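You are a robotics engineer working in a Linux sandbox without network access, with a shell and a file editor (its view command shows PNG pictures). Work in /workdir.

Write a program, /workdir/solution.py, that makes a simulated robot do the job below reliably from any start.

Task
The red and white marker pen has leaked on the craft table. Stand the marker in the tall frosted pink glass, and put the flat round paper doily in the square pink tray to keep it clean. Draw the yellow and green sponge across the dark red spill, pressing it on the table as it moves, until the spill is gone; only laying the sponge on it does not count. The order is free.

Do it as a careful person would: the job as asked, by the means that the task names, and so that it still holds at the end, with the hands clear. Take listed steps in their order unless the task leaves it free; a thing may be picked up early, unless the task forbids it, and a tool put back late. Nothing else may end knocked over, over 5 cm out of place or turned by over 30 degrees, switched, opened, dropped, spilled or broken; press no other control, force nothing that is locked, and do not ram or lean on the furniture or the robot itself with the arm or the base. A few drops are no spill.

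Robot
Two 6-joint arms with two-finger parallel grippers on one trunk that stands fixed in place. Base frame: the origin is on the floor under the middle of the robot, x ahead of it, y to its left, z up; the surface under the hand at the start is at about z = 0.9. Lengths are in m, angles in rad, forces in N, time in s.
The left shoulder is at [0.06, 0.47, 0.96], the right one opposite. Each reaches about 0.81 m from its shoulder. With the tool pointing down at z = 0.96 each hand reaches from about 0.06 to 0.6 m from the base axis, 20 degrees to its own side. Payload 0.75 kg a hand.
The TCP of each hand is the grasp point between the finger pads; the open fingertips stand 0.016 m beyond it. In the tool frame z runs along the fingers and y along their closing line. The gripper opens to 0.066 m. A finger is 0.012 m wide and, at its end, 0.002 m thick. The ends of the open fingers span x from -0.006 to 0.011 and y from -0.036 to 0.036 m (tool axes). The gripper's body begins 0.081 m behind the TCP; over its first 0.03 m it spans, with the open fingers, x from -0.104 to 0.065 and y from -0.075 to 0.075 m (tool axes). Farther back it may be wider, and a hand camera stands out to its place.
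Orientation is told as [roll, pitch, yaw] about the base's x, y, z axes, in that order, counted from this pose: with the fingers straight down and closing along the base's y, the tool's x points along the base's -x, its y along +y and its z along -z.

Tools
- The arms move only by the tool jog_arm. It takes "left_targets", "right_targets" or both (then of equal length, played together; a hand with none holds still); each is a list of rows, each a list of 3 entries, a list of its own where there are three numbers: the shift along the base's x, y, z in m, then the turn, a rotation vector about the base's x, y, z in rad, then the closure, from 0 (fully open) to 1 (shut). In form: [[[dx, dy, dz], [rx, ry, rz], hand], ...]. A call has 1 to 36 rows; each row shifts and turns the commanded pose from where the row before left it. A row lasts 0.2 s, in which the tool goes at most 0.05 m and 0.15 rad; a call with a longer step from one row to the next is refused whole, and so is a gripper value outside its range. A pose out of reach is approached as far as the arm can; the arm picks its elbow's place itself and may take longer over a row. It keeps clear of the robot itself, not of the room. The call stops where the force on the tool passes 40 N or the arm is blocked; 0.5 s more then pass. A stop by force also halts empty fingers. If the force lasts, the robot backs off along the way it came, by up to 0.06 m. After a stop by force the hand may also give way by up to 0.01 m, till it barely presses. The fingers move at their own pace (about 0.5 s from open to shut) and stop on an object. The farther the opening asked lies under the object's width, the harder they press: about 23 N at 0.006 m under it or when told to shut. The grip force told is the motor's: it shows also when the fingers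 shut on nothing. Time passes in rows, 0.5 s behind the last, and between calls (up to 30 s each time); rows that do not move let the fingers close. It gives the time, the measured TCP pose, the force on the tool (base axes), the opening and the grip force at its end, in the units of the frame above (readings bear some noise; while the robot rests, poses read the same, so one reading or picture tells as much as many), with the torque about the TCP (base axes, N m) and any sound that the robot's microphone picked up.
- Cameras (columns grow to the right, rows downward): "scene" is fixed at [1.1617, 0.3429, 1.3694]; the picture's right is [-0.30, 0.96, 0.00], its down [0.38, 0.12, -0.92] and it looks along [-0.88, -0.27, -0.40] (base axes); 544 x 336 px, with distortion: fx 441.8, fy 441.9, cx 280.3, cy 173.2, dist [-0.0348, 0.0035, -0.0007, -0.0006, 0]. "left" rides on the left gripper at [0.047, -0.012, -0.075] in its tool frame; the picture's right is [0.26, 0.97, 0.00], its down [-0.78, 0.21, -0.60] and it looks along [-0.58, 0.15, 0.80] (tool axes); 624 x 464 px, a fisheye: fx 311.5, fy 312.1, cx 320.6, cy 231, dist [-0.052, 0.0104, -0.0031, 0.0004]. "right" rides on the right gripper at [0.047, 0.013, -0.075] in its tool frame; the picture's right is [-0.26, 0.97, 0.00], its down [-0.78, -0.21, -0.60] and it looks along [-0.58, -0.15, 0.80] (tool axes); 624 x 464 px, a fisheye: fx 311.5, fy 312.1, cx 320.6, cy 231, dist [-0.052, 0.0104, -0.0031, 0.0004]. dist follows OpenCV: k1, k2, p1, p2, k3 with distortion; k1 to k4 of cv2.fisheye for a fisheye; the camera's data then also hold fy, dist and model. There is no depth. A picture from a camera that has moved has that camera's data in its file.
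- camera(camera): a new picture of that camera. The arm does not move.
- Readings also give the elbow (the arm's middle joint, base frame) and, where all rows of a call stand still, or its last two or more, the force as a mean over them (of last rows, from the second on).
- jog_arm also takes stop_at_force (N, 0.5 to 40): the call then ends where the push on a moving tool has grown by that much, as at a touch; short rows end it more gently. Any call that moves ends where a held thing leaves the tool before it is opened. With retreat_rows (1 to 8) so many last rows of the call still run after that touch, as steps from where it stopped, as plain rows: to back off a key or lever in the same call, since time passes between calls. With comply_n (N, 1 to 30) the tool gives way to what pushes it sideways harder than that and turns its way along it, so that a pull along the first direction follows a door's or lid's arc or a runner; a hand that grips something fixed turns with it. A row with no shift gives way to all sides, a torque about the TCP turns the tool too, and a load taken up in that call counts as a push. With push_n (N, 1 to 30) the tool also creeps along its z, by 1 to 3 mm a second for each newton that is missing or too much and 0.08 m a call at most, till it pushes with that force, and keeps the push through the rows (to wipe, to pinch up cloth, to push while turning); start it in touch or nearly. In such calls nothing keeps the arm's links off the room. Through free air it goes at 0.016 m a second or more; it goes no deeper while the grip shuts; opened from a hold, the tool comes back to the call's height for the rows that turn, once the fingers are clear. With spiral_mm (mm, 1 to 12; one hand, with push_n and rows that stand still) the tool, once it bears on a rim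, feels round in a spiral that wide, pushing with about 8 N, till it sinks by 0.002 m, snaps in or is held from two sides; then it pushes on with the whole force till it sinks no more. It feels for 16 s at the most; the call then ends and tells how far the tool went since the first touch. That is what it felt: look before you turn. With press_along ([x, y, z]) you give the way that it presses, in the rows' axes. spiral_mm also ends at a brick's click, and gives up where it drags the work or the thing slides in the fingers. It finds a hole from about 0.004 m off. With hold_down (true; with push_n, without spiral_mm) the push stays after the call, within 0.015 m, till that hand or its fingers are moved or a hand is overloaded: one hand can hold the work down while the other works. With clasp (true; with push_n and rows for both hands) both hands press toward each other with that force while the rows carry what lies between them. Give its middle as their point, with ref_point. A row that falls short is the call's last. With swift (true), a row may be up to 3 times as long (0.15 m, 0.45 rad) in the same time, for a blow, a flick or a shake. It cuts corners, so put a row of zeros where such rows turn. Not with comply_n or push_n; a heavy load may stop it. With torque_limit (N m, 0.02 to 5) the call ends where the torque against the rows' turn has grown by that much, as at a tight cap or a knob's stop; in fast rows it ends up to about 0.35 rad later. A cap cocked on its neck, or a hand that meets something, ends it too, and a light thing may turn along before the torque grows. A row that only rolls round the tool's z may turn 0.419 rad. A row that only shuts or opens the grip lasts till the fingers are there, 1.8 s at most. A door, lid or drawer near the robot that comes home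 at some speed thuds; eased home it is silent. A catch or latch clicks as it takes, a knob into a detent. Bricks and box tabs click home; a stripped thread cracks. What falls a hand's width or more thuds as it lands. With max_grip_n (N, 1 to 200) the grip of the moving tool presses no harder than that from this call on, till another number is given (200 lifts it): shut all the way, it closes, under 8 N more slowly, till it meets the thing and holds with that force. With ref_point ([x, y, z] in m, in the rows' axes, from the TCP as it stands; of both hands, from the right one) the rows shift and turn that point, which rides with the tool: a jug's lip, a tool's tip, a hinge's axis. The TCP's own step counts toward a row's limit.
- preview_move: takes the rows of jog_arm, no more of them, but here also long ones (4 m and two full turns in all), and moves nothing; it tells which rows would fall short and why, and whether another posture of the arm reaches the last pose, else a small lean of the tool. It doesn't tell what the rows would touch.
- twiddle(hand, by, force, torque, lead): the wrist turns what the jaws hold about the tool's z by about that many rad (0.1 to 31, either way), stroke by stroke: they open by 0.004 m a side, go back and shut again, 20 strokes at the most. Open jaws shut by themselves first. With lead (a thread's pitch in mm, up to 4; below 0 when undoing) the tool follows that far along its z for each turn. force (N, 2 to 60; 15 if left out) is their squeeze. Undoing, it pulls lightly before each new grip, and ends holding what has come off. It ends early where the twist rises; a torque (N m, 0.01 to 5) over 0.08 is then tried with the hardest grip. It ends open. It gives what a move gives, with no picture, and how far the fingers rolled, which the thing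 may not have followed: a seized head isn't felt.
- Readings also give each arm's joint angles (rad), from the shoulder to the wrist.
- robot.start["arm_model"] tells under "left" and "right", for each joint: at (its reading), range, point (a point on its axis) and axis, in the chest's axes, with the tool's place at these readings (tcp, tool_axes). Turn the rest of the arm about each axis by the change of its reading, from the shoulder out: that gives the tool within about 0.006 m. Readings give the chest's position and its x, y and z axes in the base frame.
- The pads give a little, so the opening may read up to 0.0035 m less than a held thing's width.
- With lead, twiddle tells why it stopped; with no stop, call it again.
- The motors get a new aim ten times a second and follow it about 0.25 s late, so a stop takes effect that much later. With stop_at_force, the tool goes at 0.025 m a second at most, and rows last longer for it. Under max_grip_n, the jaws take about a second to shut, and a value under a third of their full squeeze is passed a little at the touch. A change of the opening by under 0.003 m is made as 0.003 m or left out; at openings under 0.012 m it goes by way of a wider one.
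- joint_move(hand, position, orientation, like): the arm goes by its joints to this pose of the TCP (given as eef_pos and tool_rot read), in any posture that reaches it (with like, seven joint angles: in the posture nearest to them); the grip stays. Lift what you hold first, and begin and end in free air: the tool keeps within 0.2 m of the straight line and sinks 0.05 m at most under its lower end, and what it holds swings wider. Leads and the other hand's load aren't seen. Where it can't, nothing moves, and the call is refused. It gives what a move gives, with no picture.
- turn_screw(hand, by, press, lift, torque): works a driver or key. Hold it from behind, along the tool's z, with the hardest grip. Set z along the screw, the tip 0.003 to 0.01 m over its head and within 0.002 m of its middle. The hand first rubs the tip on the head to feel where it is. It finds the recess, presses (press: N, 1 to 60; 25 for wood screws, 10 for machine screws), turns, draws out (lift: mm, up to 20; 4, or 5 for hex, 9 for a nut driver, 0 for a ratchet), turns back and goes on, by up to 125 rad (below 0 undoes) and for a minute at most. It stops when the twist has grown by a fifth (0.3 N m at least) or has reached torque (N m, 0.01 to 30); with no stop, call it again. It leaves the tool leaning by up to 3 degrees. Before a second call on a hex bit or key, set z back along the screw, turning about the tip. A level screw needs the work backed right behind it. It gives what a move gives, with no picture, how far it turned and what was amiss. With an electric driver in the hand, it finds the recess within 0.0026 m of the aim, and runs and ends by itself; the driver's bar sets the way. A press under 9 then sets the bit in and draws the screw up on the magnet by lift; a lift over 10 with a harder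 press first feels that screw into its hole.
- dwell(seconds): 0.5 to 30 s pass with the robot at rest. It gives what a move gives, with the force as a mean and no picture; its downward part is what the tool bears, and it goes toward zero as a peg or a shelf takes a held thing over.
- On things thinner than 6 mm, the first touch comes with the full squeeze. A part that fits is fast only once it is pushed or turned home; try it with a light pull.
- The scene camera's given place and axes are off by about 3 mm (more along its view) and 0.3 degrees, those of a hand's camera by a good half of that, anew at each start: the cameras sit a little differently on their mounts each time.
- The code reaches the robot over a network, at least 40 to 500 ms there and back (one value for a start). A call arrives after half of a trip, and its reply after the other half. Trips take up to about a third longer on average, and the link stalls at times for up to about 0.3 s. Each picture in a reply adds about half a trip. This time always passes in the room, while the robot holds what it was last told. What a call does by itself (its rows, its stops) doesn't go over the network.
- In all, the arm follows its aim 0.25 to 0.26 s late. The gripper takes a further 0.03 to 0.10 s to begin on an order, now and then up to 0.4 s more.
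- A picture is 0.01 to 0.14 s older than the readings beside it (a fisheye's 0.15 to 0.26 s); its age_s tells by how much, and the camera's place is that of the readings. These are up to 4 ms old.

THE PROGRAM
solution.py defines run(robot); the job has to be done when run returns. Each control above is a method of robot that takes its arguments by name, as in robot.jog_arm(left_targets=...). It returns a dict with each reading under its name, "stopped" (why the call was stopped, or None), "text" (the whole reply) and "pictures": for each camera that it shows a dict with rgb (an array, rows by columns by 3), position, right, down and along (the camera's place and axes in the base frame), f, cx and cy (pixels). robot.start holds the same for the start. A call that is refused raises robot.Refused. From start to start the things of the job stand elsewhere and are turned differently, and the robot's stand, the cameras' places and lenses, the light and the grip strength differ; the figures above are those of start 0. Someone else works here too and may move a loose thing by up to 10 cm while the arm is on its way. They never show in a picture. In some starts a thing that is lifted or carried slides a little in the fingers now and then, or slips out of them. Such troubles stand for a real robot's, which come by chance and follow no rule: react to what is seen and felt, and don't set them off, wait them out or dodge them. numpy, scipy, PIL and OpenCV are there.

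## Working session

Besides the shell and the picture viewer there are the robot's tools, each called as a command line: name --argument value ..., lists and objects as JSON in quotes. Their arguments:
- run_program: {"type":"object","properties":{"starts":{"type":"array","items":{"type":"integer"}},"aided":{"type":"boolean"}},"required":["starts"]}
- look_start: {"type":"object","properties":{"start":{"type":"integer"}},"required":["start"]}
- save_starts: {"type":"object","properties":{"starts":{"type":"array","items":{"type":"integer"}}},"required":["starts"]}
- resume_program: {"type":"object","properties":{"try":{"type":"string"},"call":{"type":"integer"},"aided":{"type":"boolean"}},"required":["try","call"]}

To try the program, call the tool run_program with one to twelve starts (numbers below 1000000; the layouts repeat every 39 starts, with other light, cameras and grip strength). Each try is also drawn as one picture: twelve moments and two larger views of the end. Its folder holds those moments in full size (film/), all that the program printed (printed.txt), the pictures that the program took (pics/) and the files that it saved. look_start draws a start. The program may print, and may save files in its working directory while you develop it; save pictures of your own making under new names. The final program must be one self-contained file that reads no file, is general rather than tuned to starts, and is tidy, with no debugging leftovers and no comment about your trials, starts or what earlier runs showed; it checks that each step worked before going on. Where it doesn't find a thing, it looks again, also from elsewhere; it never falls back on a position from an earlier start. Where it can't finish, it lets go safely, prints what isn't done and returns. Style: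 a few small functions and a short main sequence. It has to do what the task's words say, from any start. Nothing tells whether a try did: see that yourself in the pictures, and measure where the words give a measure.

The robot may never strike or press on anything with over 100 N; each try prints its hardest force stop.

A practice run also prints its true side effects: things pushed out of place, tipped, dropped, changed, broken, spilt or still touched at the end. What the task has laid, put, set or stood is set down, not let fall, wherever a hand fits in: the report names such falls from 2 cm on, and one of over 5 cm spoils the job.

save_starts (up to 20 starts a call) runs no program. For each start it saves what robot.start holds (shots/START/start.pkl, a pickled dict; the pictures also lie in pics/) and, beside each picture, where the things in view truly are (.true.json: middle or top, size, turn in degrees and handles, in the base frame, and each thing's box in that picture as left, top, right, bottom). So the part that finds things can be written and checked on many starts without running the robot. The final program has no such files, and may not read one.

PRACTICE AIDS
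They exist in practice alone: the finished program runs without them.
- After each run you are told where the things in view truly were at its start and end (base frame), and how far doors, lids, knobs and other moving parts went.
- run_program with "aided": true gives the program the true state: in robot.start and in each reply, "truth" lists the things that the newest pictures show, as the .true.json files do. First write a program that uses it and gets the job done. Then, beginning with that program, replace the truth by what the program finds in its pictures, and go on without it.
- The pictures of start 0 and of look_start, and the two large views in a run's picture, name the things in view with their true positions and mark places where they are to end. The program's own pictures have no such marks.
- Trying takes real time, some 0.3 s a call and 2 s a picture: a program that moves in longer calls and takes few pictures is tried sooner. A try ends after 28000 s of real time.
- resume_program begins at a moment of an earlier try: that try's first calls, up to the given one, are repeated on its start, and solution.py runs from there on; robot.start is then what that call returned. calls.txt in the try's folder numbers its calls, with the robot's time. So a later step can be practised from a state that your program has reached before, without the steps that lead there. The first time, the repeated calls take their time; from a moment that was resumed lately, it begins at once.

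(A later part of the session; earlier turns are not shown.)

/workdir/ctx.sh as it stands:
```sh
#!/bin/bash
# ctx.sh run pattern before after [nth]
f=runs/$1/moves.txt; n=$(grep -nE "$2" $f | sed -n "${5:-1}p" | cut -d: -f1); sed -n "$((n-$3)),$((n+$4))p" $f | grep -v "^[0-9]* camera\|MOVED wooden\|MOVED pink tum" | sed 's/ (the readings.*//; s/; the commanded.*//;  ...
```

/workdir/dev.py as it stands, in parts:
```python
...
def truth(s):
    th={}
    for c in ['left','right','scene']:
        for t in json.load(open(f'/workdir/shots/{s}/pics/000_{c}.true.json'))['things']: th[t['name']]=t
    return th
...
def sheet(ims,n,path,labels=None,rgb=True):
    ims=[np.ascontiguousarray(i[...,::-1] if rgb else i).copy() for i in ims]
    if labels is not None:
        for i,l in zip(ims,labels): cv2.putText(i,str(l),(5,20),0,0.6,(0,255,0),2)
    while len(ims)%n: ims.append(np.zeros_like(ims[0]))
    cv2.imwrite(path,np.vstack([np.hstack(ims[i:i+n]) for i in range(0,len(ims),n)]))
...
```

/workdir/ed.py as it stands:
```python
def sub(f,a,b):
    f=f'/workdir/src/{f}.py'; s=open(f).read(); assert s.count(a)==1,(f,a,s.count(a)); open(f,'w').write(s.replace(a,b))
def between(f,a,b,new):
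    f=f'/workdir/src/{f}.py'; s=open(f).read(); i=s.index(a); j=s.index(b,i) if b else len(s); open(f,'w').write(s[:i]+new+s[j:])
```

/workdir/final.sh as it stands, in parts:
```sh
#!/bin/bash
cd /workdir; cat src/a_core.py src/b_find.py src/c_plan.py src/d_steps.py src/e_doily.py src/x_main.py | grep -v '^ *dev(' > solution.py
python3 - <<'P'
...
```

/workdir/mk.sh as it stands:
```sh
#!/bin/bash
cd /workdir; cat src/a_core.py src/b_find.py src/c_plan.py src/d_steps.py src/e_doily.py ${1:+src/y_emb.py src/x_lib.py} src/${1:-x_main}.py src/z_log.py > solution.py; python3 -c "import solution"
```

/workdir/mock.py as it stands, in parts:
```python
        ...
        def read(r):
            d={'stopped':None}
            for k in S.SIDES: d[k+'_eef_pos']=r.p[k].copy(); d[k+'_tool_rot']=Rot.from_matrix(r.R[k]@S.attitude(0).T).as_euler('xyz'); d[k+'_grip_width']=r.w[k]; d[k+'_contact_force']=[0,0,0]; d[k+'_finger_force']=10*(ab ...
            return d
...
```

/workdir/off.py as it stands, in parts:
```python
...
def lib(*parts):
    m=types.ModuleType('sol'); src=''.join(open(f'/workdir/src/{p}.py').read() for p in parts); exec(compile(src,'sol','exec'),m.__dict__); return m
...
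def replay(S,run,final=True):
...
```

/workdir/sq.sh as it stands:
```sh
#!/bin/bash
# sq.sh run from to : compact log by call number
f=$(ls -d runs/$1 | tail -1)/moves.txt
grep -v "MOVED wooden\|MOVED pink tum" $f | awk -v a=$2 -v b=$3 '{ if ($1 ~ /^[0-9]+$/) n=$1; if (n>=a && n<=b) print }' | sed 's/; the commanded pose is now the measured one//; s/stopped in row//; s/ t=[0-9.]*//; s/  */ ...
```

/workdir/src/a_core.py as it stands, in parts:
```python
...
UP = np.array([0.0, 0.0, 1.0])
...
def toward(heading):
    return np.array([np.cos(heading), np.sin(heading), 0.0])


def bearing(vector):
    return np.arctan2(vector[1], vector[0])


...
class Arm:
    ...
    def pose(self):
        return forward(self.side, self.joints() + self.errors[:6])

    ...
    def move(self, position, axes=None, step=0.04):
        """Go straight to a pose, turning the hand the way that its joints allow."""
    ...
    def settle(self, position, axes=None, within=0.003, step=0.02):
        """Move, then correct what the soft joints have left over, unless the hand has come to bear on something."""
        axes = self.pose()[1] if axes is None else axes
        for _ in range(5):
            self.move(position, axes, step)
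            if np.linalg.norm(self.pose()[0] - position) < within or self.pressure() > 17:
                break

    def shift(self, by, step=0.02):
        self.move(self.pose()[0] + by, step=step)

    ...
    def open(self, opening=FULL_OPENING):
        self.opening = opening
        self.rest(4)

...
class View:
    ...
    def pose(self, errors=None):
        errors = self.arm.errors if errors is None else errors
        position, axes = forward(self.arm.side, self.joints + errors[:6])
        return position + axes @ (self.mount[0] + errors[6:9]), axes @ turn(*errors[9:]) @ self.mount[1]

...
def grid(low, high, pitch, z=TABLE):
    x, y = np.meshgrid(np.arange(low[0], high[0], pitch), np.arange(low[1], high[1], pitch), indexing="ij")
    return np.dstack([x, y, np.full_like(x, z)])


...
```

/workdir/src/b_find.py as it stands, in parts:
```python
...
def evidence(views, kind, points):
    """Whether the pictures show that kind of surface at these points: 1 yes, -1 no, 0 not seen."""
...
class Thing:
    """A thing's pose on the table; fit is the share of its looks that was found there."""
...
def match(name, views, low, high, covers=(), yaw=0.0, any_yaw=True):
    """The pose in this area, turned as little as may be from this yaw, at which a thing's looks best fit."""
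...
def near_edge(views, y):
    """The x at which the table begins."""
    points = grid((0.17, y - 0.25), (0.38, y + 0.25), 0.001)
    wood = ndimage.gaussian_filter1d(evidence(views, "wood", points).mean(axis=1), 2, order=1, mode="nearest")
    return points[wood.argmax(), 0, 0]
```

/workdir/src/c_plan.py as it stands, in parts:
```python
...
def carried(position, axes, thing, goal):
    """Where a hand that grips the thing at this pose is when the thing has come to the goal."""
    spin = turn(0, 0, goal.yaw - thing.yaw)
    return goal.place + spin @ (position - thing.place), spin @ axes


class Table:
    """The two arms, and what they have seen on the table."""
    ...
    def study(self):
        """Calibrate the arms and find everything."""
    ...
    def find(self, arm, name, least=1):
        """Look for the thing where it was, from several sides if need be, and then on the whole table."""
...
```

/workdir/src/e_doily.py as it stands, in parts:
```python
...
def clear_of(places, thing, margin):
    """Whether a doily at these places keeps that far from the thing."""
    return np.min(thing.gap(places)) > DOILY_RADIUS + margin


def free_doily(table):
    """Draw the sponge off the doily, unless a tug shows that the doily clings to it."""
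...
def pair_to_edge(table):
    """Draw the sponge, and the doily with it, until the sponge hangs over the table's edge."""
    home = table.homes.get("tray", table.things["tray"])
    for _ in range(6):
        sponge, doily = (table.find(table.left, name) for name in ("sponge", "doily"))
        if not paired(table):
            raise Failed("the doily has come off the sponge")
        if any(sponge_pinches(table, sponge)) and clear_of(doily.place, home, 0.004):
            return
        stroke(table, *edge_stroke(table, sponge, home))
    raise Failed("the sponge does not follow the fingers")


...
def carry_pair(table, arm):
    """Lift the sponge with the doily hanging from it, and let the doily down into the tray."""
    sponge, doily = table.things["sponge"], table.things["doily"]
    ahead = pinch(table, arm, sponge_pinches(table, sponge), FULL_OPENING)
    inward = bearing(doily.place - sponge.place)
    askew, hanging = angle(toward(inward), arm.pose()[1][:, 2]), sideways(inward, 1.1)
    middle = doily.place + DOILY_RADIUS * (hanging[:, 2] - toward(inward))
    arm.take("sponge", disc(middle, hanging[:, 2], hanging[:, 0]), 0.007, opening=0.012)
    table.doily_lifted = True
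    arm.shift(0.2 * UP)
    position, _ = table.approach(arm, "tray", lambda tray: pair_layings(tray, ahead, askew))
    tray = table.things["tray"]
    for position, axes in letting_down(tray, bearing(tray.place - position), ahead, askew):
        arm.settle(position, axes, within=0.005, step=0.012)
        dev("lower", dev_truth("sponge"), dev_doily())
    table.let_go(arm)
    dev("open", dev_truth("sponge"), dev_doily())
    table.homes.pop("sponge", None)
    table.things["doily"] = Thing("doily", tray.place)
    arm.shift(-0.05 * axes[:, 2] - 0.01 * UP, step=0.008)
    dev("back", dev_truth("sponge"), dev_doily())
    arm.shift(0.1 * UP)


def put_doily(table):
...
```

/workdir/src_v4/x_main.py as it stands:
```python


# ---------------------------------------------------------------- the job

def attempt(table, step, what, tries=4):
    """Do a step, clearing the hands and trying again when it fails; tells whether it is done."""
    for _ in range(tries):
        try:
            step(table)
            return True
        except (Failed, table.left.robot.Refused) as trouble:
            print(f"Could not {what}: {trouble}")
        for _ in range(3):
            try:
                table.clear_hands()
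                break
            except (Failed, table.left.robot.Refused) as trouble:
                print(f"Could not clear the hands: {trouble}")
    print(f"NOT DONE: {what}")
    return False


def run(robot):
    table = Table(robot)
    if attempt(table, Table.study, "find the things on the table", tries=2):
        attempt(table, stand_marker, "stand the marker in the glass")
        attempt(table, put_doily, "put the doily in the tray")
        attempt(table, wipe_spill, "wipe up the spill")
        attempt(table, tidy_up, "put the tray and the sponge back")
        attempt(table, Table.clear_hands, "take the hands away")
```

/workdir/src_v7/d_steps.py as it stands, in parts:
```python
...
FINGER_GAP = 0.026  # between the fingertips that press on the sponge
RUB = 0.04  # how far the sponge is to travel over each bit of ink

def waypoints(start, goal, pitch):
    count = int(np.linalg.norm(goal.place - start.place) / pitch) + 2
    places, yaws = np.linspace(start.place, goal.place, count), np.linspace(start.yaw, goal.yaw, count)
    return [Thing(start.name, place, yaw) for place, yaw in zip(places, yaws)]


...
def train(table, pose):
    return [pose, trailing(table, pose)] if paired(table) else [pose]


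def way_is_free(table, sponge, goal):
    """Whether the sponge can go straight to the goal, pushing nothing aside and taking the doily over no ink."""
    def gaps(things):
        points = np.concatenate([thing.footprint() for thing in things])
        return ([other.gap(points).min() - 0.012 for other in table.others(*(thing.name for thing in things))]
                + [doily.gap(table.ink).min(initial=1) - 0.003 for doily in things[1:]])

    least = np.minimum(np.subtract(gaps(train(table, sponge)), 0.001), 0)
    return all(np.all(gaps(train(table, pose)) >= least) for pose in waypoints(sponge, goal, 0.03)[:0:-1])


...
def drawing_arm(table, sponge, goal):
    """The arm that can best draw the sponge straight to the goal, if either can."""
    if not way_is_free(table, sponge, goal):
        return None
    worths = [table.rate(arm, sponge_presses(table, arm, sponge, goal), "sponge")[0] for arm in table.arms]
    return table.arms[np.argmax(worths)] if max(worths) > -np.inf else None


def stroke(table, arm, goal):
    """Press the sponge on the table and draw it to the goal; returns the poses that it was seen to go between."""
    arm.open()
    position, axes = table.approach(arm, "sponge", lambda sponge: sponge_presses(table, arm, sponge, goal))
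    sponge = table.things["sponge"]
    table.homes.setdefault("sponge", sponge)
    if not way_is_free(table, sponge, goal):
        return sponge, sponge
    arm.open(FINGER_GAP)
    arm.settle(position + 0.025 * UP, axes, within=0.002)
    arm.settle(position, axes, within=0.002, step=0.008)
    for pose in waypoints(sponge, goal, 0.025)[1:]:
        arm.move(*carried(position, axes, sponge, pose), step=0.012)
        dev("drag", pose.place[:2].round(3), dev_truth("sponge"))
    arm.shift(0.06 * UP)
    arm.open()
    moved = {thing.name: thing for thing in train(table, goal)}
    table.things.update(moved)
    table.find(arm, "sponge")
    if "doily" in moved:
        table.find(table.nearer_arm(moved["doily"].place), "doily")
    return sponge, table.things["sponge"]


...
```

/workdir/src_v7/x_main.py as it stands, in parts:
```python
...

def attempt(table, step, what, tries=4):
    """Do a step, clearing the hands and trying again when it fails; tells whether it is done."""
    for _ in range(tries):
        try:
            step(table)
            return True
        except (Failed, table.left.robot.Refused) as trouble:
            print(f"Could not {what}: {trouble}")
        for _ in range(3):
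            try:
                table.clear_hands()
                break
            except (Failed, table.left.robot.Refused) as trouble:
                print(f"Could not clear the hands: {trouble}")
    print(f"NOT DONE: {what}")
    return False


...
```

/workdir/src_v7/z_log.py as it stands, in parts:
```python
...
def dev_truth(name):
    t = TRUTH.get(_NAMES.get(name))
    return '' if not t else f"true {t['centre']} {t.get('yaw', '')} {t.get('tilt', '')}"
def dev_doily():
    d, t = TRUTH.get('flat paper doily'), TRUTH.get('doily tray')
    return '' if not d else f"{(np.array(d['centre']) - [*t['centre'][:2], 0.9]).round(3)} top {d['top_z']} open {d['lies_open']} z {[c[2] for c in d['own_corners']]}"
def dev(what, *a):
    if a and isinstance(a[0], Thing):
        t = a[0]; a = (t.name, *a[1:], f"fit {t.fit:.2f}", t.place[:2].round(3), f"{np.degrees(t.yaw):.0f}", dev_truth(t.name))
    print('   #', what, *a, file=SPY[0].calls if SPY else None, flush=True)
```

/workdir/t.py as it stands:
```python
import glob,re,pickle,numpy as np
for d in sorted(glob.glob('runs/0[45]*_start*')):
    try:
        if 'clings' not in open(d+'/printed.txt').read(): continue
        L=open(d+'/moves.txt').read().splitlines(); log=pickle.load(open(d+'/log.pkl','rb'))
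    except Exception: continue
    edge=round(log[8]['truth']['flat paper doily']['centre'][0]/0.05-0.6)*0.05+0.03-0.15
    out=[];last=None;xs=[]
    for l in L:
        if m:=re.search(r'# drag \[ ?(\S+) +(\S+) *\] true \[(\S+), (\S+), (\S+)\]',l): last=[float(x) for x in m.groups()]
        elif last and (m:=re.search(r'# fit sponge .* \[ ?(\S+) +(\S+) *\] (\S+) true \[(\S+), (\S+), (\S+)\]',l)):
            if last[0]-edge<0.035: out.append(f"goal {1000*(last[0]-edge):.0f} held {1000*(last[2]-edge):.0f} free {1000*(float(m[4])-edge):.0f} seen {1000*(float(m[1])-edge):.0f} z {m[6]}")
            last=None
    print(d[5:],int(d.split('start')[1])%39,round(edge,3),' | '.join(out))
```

```bash
cd /workdir; for r in 055_start311 055_start310 055_start307; do echo $r; n=$(grep -c "# drag" runs/$r/moves.txt); W=120 ./ctx.sh $r "# drag" 9 7 $n; done
```

```text
055_start311
342 r 3 [0.3701 -0.0655 0.9492] [0.15 -0.01 -0.99] F [5.8 8.3 6.5] w 0.026 0.1 
343 r 1 [0.3696 -0.0658 0.9471] [0.16 -0.01 -0.99] F [4.9 7.7 8.0] w 0.026 0.0 
344 r 1 [0.369 -0.0666 0.946 ] [0.15 -0.02 -0.99] F [-3.0 -5.0 4.0] w 0.026 0.1 
345 r 1 [0.3687 -0.0667 0.9445] [0.15 -0.02 -0.99] F [-1.8 -2.3 7.8] w 0.026 0.0 
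346 r 2 [0.3576 -0.0695 0.9385] [0.15 -0.05 -0.99] F [16.5 16.0 9.9] w 0.0255 0.1 
 # drag [0.316 -0.063] true [0.327 -0.069 0.915] 
 # MOVED flat paper doily [0.449 -0.076 0.9] [0.412 -0.102 0.9] 
 # MOVED sponge [0.327 -0.069 0.915] [0.295 -0.067 0.915] 
347 r 3 [0.3234 -0.0729 0.9398] [0.14 -0.07 -0.99] F [14.9 14.8 8.8] w 0.0257 0.1 
 # drag [0.294 -0.06 ] true [0.295 -0.067 0.915] 
 # MOVED flat paper doily [0.412 -0.102 0.9] [0.393 -0.103 0.9] 
 # MOVED sponge [0.295 -0.067 0.915] [0.279 -0.066 0.916] 
348 r 4 [0.3109 -0.071 0.9804] [0.1 -0.11 -0.99] F [-1.1 -1.5 -9.2] w 0.026 0.0 
349 r 4 [0.3106 -0.0697 0.9825] [0.1 -0.1 -0.99] F [-1.4 -2.5 -8.9] w 0.066 0.0 
350 r 5 [0.3061 -0.0775 1.1019] [0.12 -0.08 -0.99] F [-10.6 -19.9 -13.0] w 0.066 0.1 
351 r 12 [0.279 -0.0852 1.1295] [0.02 0.06 -1. ] F [10.5 20.2 11.5] w 0.066 0.1 
352 r 2 [0.2792 -0.0855 1.1296] [0.02 0.06 -1. ] F [6.5 13.4 6.3] w 0.066 0.1 
055_start310
331 r 3 [0.3198 -0.0673 0.9467] [0.15 -0. -0.99] F [2.1 1.5 9.2] w 0.0256 0.2 
332 r 1 [0.3198 -0.0685 0.9423] [0.15 -0. -0.99] F [4.2 7.1 9.8] w 0.0256 0.0 
333 r 1 [0.3192 -0.0682 0.9419] [0.16 -0.01 -0.99] F [4.9 4.8 7.1] w 0.0256 0.0 
 # MOVED sponge [0.285 -0.061 0.916] [0.277 -0.058 0.915] 
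334 r 3 [0.3036 -0.0632 0.9406] [0.16 -0.02 -0.99] F [9.9 7.5 7.3] w 0.0254 0.2 
 # drag [0.265 -0.05 ] true [0.277 -0.058 0.915] 
 # MOVED flat paper doily [0.403 -0.074 0.9] [0.372 -0.066 0.9] 
 # MOVED sponge [0.277 -0.058 0.915] [0.246 -0.047 0.915] 
335 r 3 [0.2725 -0.0524 0.9388] [0.14 -0.03 -0.99] F [10.6 8.0 5.3] w 0.0254 0.0 
 # drag [0.243 -0.04 ] true [0.246 -0.047 0.915] 
 # MOVED flat paper doily [0.372 -0.066 0.9] [0.355 -0.068 0.9] 
 # MOVED sponge [0.246 -0.047 0.915] [0.233 -0.044 0.916] 
336 r 3 [0.2594 -0.0517 0.9787] [0.11 -0.06 -0.99] F [-0.3 0.1 -8.3] w 0.0256 0.1 
337 r 4 [0.2593 -0.0516 0.9799] [0.11 -0.06 -0.99] F [1.0 3.0 -6.8] w 0.0656 0.1 
338 r 5 [0.2594 -0.0506 1.1115] [0.13 -0.03 -0.99] F [-8.6 -21.7 -13.3] w 0.0656 0.0 
339 r 11 [0.2309 -0.0646 1.1278] [0.01 0.06 -1. ] F [9.6 23.4 14.5] w 0.0656 0.1 
340 r 2 [0.231 -0.0651 1.1278] [0.01 0.06 -1. ] F [9.8 23.4 12.4] w 0.0656 0.1 
055_start307
355 r 4 [0.3564 -0.003 0.9935] [0.29 0.05 -0.95] F [-4.1 -7.9 -0.2] w 0.0256 0.1 
356 r 2 [0.3597 -0.0036 0.9731] [0.3 0.05 -0.95] F [1.9 4.7 5.9] w 0.0256 0.0 
357 r 1 [0.3605 -0.0044 0.969 ] [0.3 0.05 -0.95] F [1.7 4.4 6.3] w 0.0256 0.1 
358 r 4 [0.3598 -0.0056 0.945 ] [0.3 0.05 -0.95] F [1.6 5.8 8.5] w 0.0256 0.0 
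359 r 2 [0.3486 -0.0098 0.9358] [0.3 0.03 -0.95] F [15.2 19.7 9.7] w 0.0253 0.1 
 # drag [0.31 -0.008] true [0.319 -0.009 0.915] 
 # MOVED flat paper doily [0.427 -0.022 0.9] [0.396 -0.021 0.9] 
 # MOVED sponge [0.319 -0.009 0.915] [0.288 -0.011 0.915] 
360 r 3 [0.3168 -0.0081 0.9393] [0.28 0.03 -0.96] F [11.6 18.7 6.8] w 0.0255 0.1 
 # drag [0.289 -0.01 ] true [0.288 -0.011 0.915] 
 # MOVED flat paper doily [0.396 -0.021 0.9] [0.388 -0.023 0.9] 
361 r 3 [0.3094 -0.0064 0.9829] [0.26 0.01 -0.96] F [0.2 -2.2 -8.5] w 0.0256 0.0 
362 r 4 [0.3092 -0.0063 0.9847] [0.27 0.01 -0.96] F [0.4 -1.5 -8.5] w 0.0655 0.1 
363 r 5 [0.3024 -0.0221 1.0824] [0.26 0.02 -0.96] F [-1.7 -3.7 -9.5] w 0.0655 0.1 
364 r 8 [0.2644 -0.0579 1.1415] [0.05 0.19 -0.98] F [8.8 22.3 12.2] w 0.0655 0.0 
365 r 2 [0.2641 -0.0581 1.1412] [0.05 0.19 -0.98] F [9.1 20.7 11.7] w 0.0655 0.0 
```

```bash
cd /workdir; python3 - <<'E'
from ed import *
sub('d_steps','''    for pose in waypoints(sponge, goal, 0.025)[1:]:
        arm.move(*carried(position, axes, sponge, pose), step=0.012)
        dev("drag", pose.place[:2].round(3), dev_truth("sponge"))
    arm.shift(0.06 * UP)
''','''    for pose in waypoints(sponge, goal, 0.025)[1:] + [goal]:
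        arm.move(*carried(position, axes, sponge, pose), step=0.012)
        dev("drag", pose.place[:2].round(3), dev_truth("sponge"))
    arm.shift(-LAG * toward(bearing(goal.place - sponge.place)))
    arm.shift(0.06 * UP)
''')
sub('d_steps','''RUB = 0.04 ''','''LAG = 0.014  # how far a drawing hand trails its command, and would spring on as it lifts
RUB = 0.04 ''')
sub('e_doily','''    arm.shift(-0.05 * axes[:, 2] - 0.01 * UP, step=0.008)
    dev("back", dev_truth("sponge"), dev_doily())
    arm.shift(0.1 * UP)
''','''    for back in (0.025, 0.06):  # out and down: a finger that rose would take the sponge along
        arm.settle(position - back * (toward(bearing(axes[:, 2])) + 0.2 * UP), axes, within=0.005, step=0.008)
        dev("back", dev_truth("sponge"), dev_doily())
    arm.shift(0.1 * UP)
    dev("back", dev_truth("sponge"), dev_doily())
''')
E
cat > src/x_e17.py <<'E'


def run(robot):
    table = Table(robot)
    table.study()
    try:
        free_doily(table)
        put_doily(table)
    except Failed as e:
        print('FAILED', e)
E
./mk.sh x_e17
```

```text
(no output)
```

run_program --starts '[307,311,310,281]' --aided true

```text
start 307: the program ran to its end; ended at 304 s after 216 calls; force stops 0; side effects: none; picture: runs/056_start307/film.png
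truly, at the start (base frame, m): marker pen middle [0.394, -0.342, 0.909], turned 32.0 degrees; pink tumbler top [0.485, -0.51, 0.909], turned -46.0 degrees; flat paper doily middle [0.43, 0.0, 0.9], its own corners [[0.479, 0.069, 0.9], [0.361, 0.049, 0.9], [0.381, -0.07, 0.902], [0.5, -0.049, 0.9]], 100% lying open; doily tray middle [0.54, 0.19, 0.911], turned -92.0 degrees; sponge middle [0.34, -0.059, 0.916]; frosted glass middle [0.485, -0.51, 0.958], turned -46.0 degrees; hanging ribbon middle [0.632, -0.507, 0.921], its own corners [[0.531, -0.442, 0.9], [0.554, -0.412, 0.9], [0.582, -0.547, 0.9], [0.546, -0.538, 0.9]], 54% lying open
truly, at the end (base frame, m): marker pen middle [0.394, -0.342, 0.909], turned 32.0 degrees; pink tumbler top [0.485, -0.51, 0.909], turned -46.0 degrees; flat paper doily middle [0.545, 0.187, 0.905], its own corners [[0.599, 0.252, 0.904], [0.479, 0.241, 0.907], [0.493, 0.122, 0.914], [0.61, 0.133, 0.904]], 100% lying open; doily tray middle [0.541, 0.191, 0.911], turned -92.0 degrees; sponge middle [0.459, 0.137, 0.94]; frosted glass middle [0.485, -0.51, 0.958], turned -46.0 degrees; pinched doily middle [0.762, 0.041, 0.917], its own corners [[0.734, 0.07, 0.951], [0.805, 0.072, 0.906], [0.815, 0.061, 0.913], [0.722, 0.071, 0.942]], 31% lying open; bead dish middle [0.84, 0.34, 0.917], turned -180.0 degrees; wooden craft stick middle [0.86, 0.227, 0.901], turned -180.0 degrees; wooden craft stick middle [0.86, 0.2, 0.901], turned 178.0 degrees; wooden craft stick middle [0.86, 0.254, 0.901], turned -178.0 degrees
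The doily clings to the sponge: the two are moved together, and the sponge stays on the tray's rim

start 311: the program ran to its end; ended at 296 s after 177 calls; force stops 0; side effects: none; picture: runs/056_start311/film.png
truly, at the start (base frame, m): marker pen middle [0.433, -0.238, 0.909], turned 143.0 degrees; pink tumbler top [0.546, -0.304, 0.909], turned -143.0 degrees; flat paper doily middle [0.43, 0.05, 0.9], its own corners [[0.479, 0.119, 0.9], [0.361, 0.099, 0.9], [0.381, -0.02, 0.901], [0.5, 0.001, 0.9]], 100% lying open; doily tray middle [0.492, 0.306, 0.911], turned -129.0 degrees; sponge middle [0.323, -0.006, 0.916]; frosted glass middle [0.546, -0.304, 0.958], turned -143.0 degrees; hanging ribbon middle [0.632, -0.457, 0.921], its own corners [[0.531, -0.392, 0.9], [0.554, -0.362, 0.9], [0.582, -0.497, 0.9], [0.546, -0.488, 0.9]], 54% lying open
truly, at the end (base frame, m): marker pen middle [0.433, -0.238, 0.909], turned 143.0 degrees; pink tumbler top [0.546, -0.304, 0.909], turned -143.0 degrees; flat paper doily middle [0.431, 0.008, 0.9], its own corners [[0.476, 0.08, 0.9], [0.359, 0.053, 0.9], [0.386, -0.064, 0.901], [0.503, -0.037, 0.9]], 100% lying open; doily tray middle [0.492, 0.306, 0.911], turned -129.0 degrees; sponge middle [0.327, -0.054, 0.916]; frosted glass middle [0.546, -0.304, 0.958], turned -143.0 degrees; pinched doily middle [0.762, 0.091, 0.917], its own corners [[0.734, 0.12, 0.951], [0.805, 0.122, 0.906], [0.815, 0.111, 0.913], [0.722, 0.121, 0.942]], 31% lying open
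The doily clings to the sponge: the two are moved together, and the sponge stays on the tray's rim
FAILED the sponge does not follow the fingers

start 310: the program ran to its end; ended at 265 s after 172 calls; force stops 0; side effects: none; picture: runs/056_start310/film.png
truly, at the start (base frame, m): marker pen middle [0.322, -0.267, 0.909], turned -24.0 degrees; pink tumbler top [0.283, -0.372, 0.909], turned -28.0 degrees; flat paper doily middle [0.38, 0.05, 0.9], its own corners [[0.429, 0.119, 0.9], [0.311, 0.099, 0.9], [0.331, -0.02, 0.902], [0.45, 0.001, 0.9]], 100% lying open; doily tray middle [0.379, 0.35, 0.911], turned -79.0 degrees; sponge middle [0.31, -0.053, 0.916]; frosted glass middle [0.283, -0.372, 0.958], turned -28.0 degrees
truly, at the end (base frame, m): marker pen middle [0.322, -0.267, 0.909], turned -24.0 degrees; pink tumbler top [0.283, -0.372, 0.909], turned -28.0 degrees; flat paper doily middle [0.382, 0.35, 0.905], its own corners [[0.444, 0.407, 0.904], [0.324, 0.412, 0.905], [0.321, 0.293, 0.91], [0.44, 0.287, 0.904]], 100% lying open; doily tray middle [0.379, 0.35, 0.911], turned -79.0 degrees; sponge middle [0.303, 0.268, 0.94]; frosted glass middle [0.283, -0.372, 0.958], turned -28.0 degrees; hanging ribbon middle [0.582, -0.457, 0.921], its own corners [[0.48, -0.392, 0.9], [0.504, -0.362, 0.9], [0.532, -0.497, 0.9], [0.495, -0.488, 0.9]], 54% lying open; bead dish middle [0.79, 0.39, 0.917], turned 180.0 degrees; pinched doily middle [0.712, 0.091, 0.917], its own corners [[0.684, 0.119, 0.951], [0.755, 0.122, 0.906], [0.765, 0.111, 0.913], [0.672, 0.121, 0.942]], 31% lying open; wooden craft stick middle [0.81, 0.304, 0.901], turned -178.0 degrees
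The doily clings to the sponge: the two are moved together, and the sponge stays on the tray's rim

start 281: the program ran to its end; ended at 276 s after 170 calls; force stops 0; side effects: none; picture: runs/056_start281/film.png
truly, at the start (base frame, m): marker pen middle [0.442, -0.29, 0.909], turned -137.0 degrees; pink tumbler top [0.326, -0.346, 0.909], turned 173.0 degrees; flat paper doily middle [0.43, 0.05, 0.9], its own corners [[0.479, 0.119, 0.9], [0.36, 0.099, 0.9], [0.381, -0.02, 0.902], [0.5, 0.001, 0.9]], 100% lying open; doily tray middle [0.483, 0.241, 0.911], turned 61.0 degrees; sponge middle [0.348, -0.031, 0.916]; frosted glass middle [0.326, -0.346, 0.958], turned 173.0 degrees; hanging ribbon middle [0.632, -0.457, 0.921], its own corners [[0.53, -0.392, 0.9], [0.554, -0.362, 0.9], [0.582, -0.497, 0.9], [0.545, -0.488, 0.9]], 54% lying open
truly, at the end (base frame, m): marker pen middle [0.442, -0.29, 0.909], turned -137.0 degrees; pink tumbler top [0.326, -0.346, 0.909], turned 173.0 degrees; flat paper doily middle [0.488, 0.237, 0.905], its own corners [[0.565, 0.273, 0.904], [0.452, 0.314, 0.905], [0.414, 0.201, 0.916], [0.525, 0.16, 0.904]], 100% lying open; doily tray middle [0.484, 0.241, 0.911], turned 61.0 degrees; sponge middle [0.386, 0.212, 0.941]; frosted glass middle [0.326, -0.346, 0.958], turned 173.0 degrees; pinched doily middle [0.762, 0.091, 0.917], its own corners [[0.734, 0.119, 0.951], [0.805, 0.122, 0.906], [0.815, 0.111, 0.913], [0.722, 0.121, 0.942]], 31% lying open
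The doily clings to the sponge: the two are moved together, and the sponge stays on the tray's rim
```

```bash
cd /workdir; cp t.py edge.py; sed -i "s#runs/0\[45\]\*_start\*#runs/'+__import__('sys').argv[1]+'*_start*#" edge.py; python3 edge.py 056; ./sq.sh 056_start311 60 200 "fit sponge|drag" 110; for r in 307 310 281; do grep "# open\|# back" runs/056_start$r/moves.txt | cut -c1-130; done
```

```text
056_start281 8 0.28 goal 3 held 6 free 8 seen 4 z 0.916
056_start307 34 0.28 goal 9 held 2 free 3 seen 5 z 0.916
056_start310 37 0.23 goal 6 held 4 free 6 seen 4 z 0.916
056_start311 38 0.28 
 # fit sponge 1 0 fit 0.62 [0.322 -0. ] 20 true [0.323 -0.006 0.916] 
 # fit sponge 1 0.05 fit 0.62 [0.322 0. ] 20 true [0.323 -0.006 0.916] 
 # drag [0.323 -0.018] true [0.325 -0.019 0.916] 
 # drag [0.325 -0.035] true [0.326 -0.037 0.916] 
 # drag [0.326 -0.053] true [0.327 -0.054 0.916] 
 # drag [0.326 -0.053] true [0.328 -0.055 0.916] 
 # fit sponge 1 0.13 fit 0.68 [0.33 -0.051] 24 true [0.327 -0.054 0.916] 
 # fit sponge 1 0.13 fit 0.69 [0.329 -0.051] 24 true [0.327 -0.054 0.916] 
 # fit sponge 1 0 fit 0.61 [0.33 -0.05] 26 true [0.327 -0.054 0.916] 
 # fit sponge 1 0.05 fit 0.61 [0.33 -0.05] 26 true [0.327 -0.054 0.916] 
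 # fit sponge 1 0.13 fit 0.68 [0.329 -0.051] 24 true [0.327 -0.054 0.916] 
 # fit sponge 1 0 fit 0.62 [0.33 -0.05] 26 true [0.327 -0.054 0.916] 
 # fit sponge 1 0.05 fit 0.62 [0.33 -0.05] 26 true [0.327 -0.054 0.916] 
 # fit sponge 1 0.13 fit 0.67 [0.33 -0.051] 24 true [0.327 -0.054 0.916] 
 # fit sponge 1 0 fit 0.62 [0.33 -0.051] 26 true [0.327 -0.054 0.916] 
 # fit sponge 1 0.05 fit 0.62 [0.33 -0.051] 26 true [0.327 -0.054 0.916] 
 # fit sponge 1 0.13 fit 0.68 [0.329 -0.051] 23 true [0.327 -0.054 0.916] 
 # fit sponge 1 0 fit 0.63 [0.33 -0.05] 25 true [0.327 -0.054 0.916] 
 # fit sponge 1 0.05 fit 0.63 [0.33 -0.05] 25 true [0.327 -0.054 0.916] 
 # fit sponge 1 0.13 fit 0.68 [0.33 -0.051] 24 true [0.327 -0.054 0.916] 
 # fit sponge 1 0 fit 0.62 [0.33 -0.05] 25 true [0.327 -0.054 0.916] 
 # fit sponge 1 0.05 fit 0.62 [0.33 -0.05] 25 true [0.327 -0.054 0.916] 
 # fit sponge 1 0.13 fit 0.68 [0.33 -0.051] 24 true [0.327 -0.054 0.916] 
 # fit sponge 1 0 fit 0.62 [0.33 -0.051] 25 true [0.327 -0.054 0.916] 
 # fit sponge 1 0.05 fit 0.62 [0.33 -0.05] 26 true [0.327 -0.054 0.916] 
   # open true [0.459, 0.137, 0.94]   [ 0.004 -0.004  0.005] top 0.917 open 1.0 z [0.904, 0.907, 0.914, 0.904]
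   # back true [0.459, 0.137, 0.94]   [ 0.004 -0.004  0.005] top 0.917 open 1.0 z [0.904, 0.907, 0.914, 0.904]
   # back true [0.459, 0.137, 0.94]   [ 0.004 -0.004  0.005] top 0.917 open 1.0 z [0.904, 0.907, 0.914, 0.904]
   # back true [0.459, 0.137, 0.94]   [ 0.004 -0.004  0.005] top 0.917 open 1.0 z [0.904, 0.907, 0.914, 0.904]
   # open true [0.305, 0.27, 0.943]   [0.003 0.    0.005] top 0.911 open 1.0 z [0.904, 0.905, 0.91, 0.904]
   # back true [0.303, 0.268, 0.94]   [0.003 0.    0.005] top 0.911 open 1.0 z [0.904, 0.905, 0.91, 0.904]
   # back true [0.303, 0.268, 0.94]   [0.003 0.    0.005] top 0.911 open 1.0 z [0.904, 0.905, 0.91, 0.904]
   # back true [0.303, 0.268, 0.94]   [0.003 0.    0.005] top 0.911 open 1.0 z [0.904, 0.905, 0.91, 0.904]
   # open true [0.387, 0.212, 0.942]   [ 0.004 -0.004  0.005] top 0.916 open 1.0 z [0.904, 0.905, 0.916, 0.904]
   # back true [0.386, 0.212, 0.941]   [ 0.004 -0.004  0.005] top 0.916 open 1.0 z [0.904, 0.905, 0.916, 0.904]
   # back true [0.386, 0.212, 0.941]   [ 0.004 -0.004  0.005] top 0.916 open 1.0 z [0.904, 0.905, 0.916, 0.904]
   # back true [0.386, 0.212, 0.941]   [ 0.004 -0.004  0.005] top 0.916 open 1.0 z [0.904, 0.905, 0.916, 0.904]
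```

```bash
cd /workdir; cat > t.py <<'E'
from off import *
from multiprocessing import Pool
S=lib('a_core','b_find')
def one(run):
    try:
        arms,views=replay(S,run); V=views[:16]
        d=np.array(views[8].truth['flat paper doily']['centre']); edge=round(d[0]/0.05-0.6)*0.05+0.03-0.15
        dd=S.match('doily',V,d-0.02,d+0.02,[S.Thing(*views[16].things[k]) for k in('tray','sponge')])
        pts=S.grid((edge-0.03,d[1]-0.25),(edge+0.03,d[1]+0.25),0.001)
        per=[]
        for v in V:
            w=S.evidence([v],'wood',pts); seen=(np.abs(w)>0.3).all(axis=0)|(np.abs(w)>0.3).mean(axis=0).__gt__(0.85)
            if seen.sum()>60:
                g=S.ndimage.gaussian_filter1d(w[:,seen].mean(axis=1),2,order=1,mode='nearest')
                per.append((round(1000*(v.pose()[0][0]-edge)),g.argmax()-30))
        over=[v for v in V if v.pose()[0][0]>edge]
        return run[4:],edge,round(1000*(S.near_edge(V,d[1])-edge)),round(1000*(S.near_edge(over,d[1])-edge)),round(1000*(dd.place[0]-d[0])),sorted(per)
    except Exception as e: return run,repr(e)
runs=sorted(os.path.basename(d) for p in ('053','055','056') for d in glob.glob(f'runs/{p}_*'))
with Pool(2) as p:
    for r in p.map(one,runs): print(*[str(x).replace('np.int64','').replace('(','').replace(')','').replace(', ',' ') if not isinstance(x,list) else ' '.join(f'{a}:{b}' for a,b in x) for x in r])
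E
time python3 t.py
```

```text
start206 0.23 0 1 4 -21:-2 -5:-1 104:0 115:-1 120:0 152:0 160:-2 166:2
start216 0.23 -8 -8 -3 -31:-10 -28:-9 -6:-8 -6:-8 100:-8 101:-8 111:-8 114:-8 149:-8 150:-8 159:-9 162:-8
start225 0.28 0 0 5 -75:-5 -70:-6 -58:-6 -52:-4 53:0 54:-1 67:-1 67:0 101:0 102:0 116:-1 116:0
start229 0.28 -1 -1 4 -82:-7 -79:-8 -58:-6 -52:-2 51:0 55:-1 63:-2 72:-2 95:0 107:-1 110:-1 121:-2
start232 0.23 -6 -5 0 -32:-8 -31:-6 -10:-7 -8:-6 100:-5 103:-5 110:-7 115:-5 145:-5 149:-5 163:-6 166:-6
start237 0.23 -3 -2 2 -31:-5 -31:-3 -10:-3 -6:-5 101:-2 102:-3 112:-3 114:-3 149:-2 150:-3 162:-4 163:-3
start243 0.23 -8 -8 -2 -32:-10 -27:-6 -8:-7 -6:-8 99:-8 102:-6 111:-8 115:-7 148:-6 149:-8 160:-8 162:-10
start246 0.28 -1 -1 5 -79:-6 -78:-8 -58:-5 -53:-19 53:-1 55:0 63:-1 66:-2 98:-1 101:-2 114:-5 120:-6
start254 0.23 2 3 7 -24:0 -20:3 -5:3 -2:1 104:2 105:4 117:3 120:2 152:4 156:3 166:2 169:-1
start256 0.28 -6 -5 0 -81:-11 -79:-9 -61:-23 -57:-22 46:-5 55:0 61:-6 65:-2 96:-5 103:-1 111:-1 113:-6
start307 0.28 -2 -1 3 -79:-8 -75:-7 -59:-6 -51:-17 52:-1 57:0 63:0 69:-3 98:-1 106:-2 110:-1 121:-1
start310 0.23 -5 -4 0 -29:-6 -29:-5 -7:-5 -6:-5 101:-3 102:-4 111:-5 111:-3 147:-3 148:-4 161:-4 165:-4
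start311 0.28 -3 -1 4 -82:-27 -77:-7 -58:-22 -58:-17 49:0 55:-1 62:-4 66:0 97:1 100:-1 108:3 115:-1
start281 0.28 -8 -7 -2 -84:-12 -83:-13 -60:-12 -56:-10 53:-8 54:-6 58:-9 59:-7 95:-7 98:-8 112:-7 115:-8
start307 0.28 -2 -2 3 -79:-9 -76:-7 -59:-7 -51:-17 50:-1 55:-1 64:-1 68:-4 96:-1 108:-3 110:-2 121:-1
start310 0.23 -5 -4 0 -29:-6 -29:-5 -7:-5 -7:-5 102:-4 103:-4 110:-3 111:-5 146:-4 149:-4 161:-4 165:-4
start311 0.28 -3 -1 4 -82:-28 -77:-8 -58:-18 -57:-22 51:0 55:-1 61:-4 66:-1 96:1 98:-2 109:3 115:-1
real	0m33.811s
user	0m59.402s
sys	0m2.082s
```

```bash
cd /workdir; python3 - <<'E'
from ed import *
sub('d_steps','def way_is_free(table, sponge, goal):','def way_is_free(table, sponge, goal, leeway=0.001):')
sub('d_steps','least = np.minimum(np.subtract(gaps(train(table, sponge)), 0.001), 0)','least = np.minimum(gaps(train(table, sponge)), 0.001) - leeway')
sub('d_steps','    if not way_is_free(table, sponge, goal):\n        return sponge, sponge','    if not way_is_free(table, sponge, goal, 0.008):\n        return sponge, sponge')
sub('e_doily','''        sponge, doily = (table.find(table.left, name) for name in ("sponge", "doily"))
''','''        sponge, doily = table.find(table.left, "sponge"), table.things["doily"]
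        if clear_of(doily.place, table.things["tray"], 0):  # else it has just been seen, across a wall
            doily = table.find(table.left, "doily")
''')
E
cat > src/x_e18.py <<'E'


_ld = letting_down
WRONG = [0.06]
def letting_down(tray, heading, ahead, askew):
    for p, a in _ld(tray, heading, ahead, askew):
        yield p - (WRONG[0] if HELD[0] else 0) * toward(heading), a
HELD = [False]
_ap = Table.approach
def _approach(self, arm, name, options):
    HELD[0] = False; r = _ap(self, arm, name, options); HELD[0] = True; return r
Table.approach = _approach


def run(robot):
    table = Table(robot)
    table.study()
    free_doily(table)
    table.ink = table.ink[:0]
    attempt(table, put_doily, 'first', 1)
    WRONG[0] = 0
    attempt(table, put_doily, 'second', 2)
E
./mk.sh x_e18
```

```text
(no output)
```

run_program --starts '[311,307]' --aided true

```text
start 311: the program crashed; ended at 132 s after 88 calls; force stops 0; side effects: none; picture: runs/057_start311/film.png
truly, at the start (base frame, m): marker pen middle [0.433, -0.238, 0.909], turned 143.0 degrees; pink tumbler top [0.546, -0.304, 0.909], turned -143.0 degrees; flat paper doily middle [0.43, 0.05, 0.9], its own corners [[0.479, 0.119, 0.9], [0.361, 0.099, 0.9], [0.381, -0.02, 0.901], [0.5, 0.001, 0.9]], 100% lying open; doily tray middle [0.492, 0.306, 0.911], turned -129.0 degrees; sponge middle [0.323, -0.006, 0.916]; frosted glass middle [0.546, -0.304, 0.958], turned -143.0 degrees; hanging ribbon middle [0.632, -0.457, 0.921], its own corners [[0.531, -0.392, 0.9], [0.554, -0.362, 0.9], [0.582, -0.497, 0.9], [0.546, -0.488, 0.9]], 54% lying open
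truly, at the end (base frame, m): marker pen middle [0.433, -0.238, 0.909], turned 143.0 degrees; pink tumbler top [0.546, -0.304, 0.909], turned -143.0 degrees; flat paper doily middle [0.435, 0.003, 0.9], its own corners [[0.483, 0.073, 0.9], [0.365, 0.051, 0.9], [0.387, -0.067, 0.901], [0.505, -0.045, 0.9]], 100% lying open; doily tray middle [0.492, 0.306, 0.911], turned -129.0 degrees; sponge middle [0.329, -0.054, 0.916]; frosted glass middle [0.546, -0.304, 0.958], turned -143.0 degrees; pinched doily middle [0.762, 0.091, 0.917], its own corners [[0.734, 0.12, 0.951], [0.805, 0.122, 0.906], [0.815, 0.111, 0.913], [0.722, 0.121, 0.942]], 31% lying open
The doily clings to the sponge: the two are moved together, and the sponge stays on the tray's rim
Traceback (most recent call last):
  File "solution.py", line 1404, in run
    def run(robot): _run(Spy(robot))
                    ~~~~^^^^^^^^^^^^
  File "solution.py", line 1358, in run
    attempt(table, put_doily, 'first', 1)
    ^^^^^^^
NameError: name 'attempt' is not defined

start 307: the program crashed; ended at 133 s after 85 calls; force stops 0; side effects: none; picture: runs/057_start307/film.png
truly, at the start (base frame, m): marker pen middle [0.394, -0.342, 0.909], turned 32.0 degrees; pink tumbler top [0.485, -0.51, 0.909], turned -46.0 degrees; flat paper doily middle [0.43, 0.0, 0.9], its own corners [[0.479, 0.069, 0.9], [0.361, 0.049, 0.9], [0.381, -0.07, 0.902], [0.5, -0.049, 0.9]], 100% lying open; doily tray middle [0.54, 0.19, 0.911], turned -92.0 degrees; sponge middle [0.34, -0.059, 0.916]; frosted glass middle [0.485, -0.51, 0.958], turned -46.0 degrees; hanging ribbon middle [0.632, -0.507, 0.921], its own corners [[0.531, -0.442, 0.9], [0.554, -0.412, 0.9], [0.582, -0.547, 0.9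], [0.546, -0.538, 0.9]], 54% lying open
truly, at the end (base frame, m): marker pen middle [0.394, -0.342, 0.909], turned 32.0 degrees; pink tumbler top [0.485, -0.51, 0.909], turned -46.0 degrees; flat paper doily middle [0.416, -0.033, 0.9], its own corners [[0.468, 0.035, 0.9], [0.349, 0.019, 0.9], [0.365, -0.1, 0.902], [0.484, -0.084, 0.9]], 100% lying open; doily tray middle [0.54, 0.19, 0.911], turned -92.0 degrees; sponge middle [0.324, -0.088, 0.916]
The doily clings to the sponge: the two are moved together, and the sponge stays on the tray's rim
Traceback (most recent call last):
  File "solution.py", line 1404, in run
    def run(robot): _run(Spy(robot))
                    ~~~~^^^^^^^^^^^^
  File "solution.py", line 1358, in run
    attempt(table, put_doily, 'first', 1)
    ^^^^^^^
NameError: name 'attempt' is not defined
```

```bash
cd /workdir; python3 - <<'E'
s=open('src/x_main.py').read(); a=s[s.index('def attempt'):s.index('def run')]
e=open('src/x_e18.py').read(); open('src/x_e18.py','w').write(e.replace('def run(robot)',a+'def run(robot)'))
E
./mk.sh x_e18; cat > t.py <<'E'
import glob,cv2,os
from dev import sheet
ims=[];lab=[]
for r in (303,306,307):
    d=f'runs/054_start{r}'
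    calls=[l.split() for l in open(d+'/calls.txt')]; cams=[(int(c[0]),float(c[1])) for c in calls if c[3].startswith('camera')]
    fs=sorted((f for f in glob.glob(d+'/pics/*.png') if not os.path.basename(f).startswith('000')),key=lambda f:int(os.path.basename(f).split('_')[0]))
    for (k,t),f in list(zip(cams,fs))[18:26]:
        ims.append(cv2.resize(cv2.imread(f),None,fx=0.5,fy=0.5,interpolation=cv2.INTER_AREA)); lab.append(f"{r} {k} {t:.0f}s")
sheet(ims,4,'pics/v.png',lab,rgb=False)
E
python3 t.py
```

```text
(no output)
```

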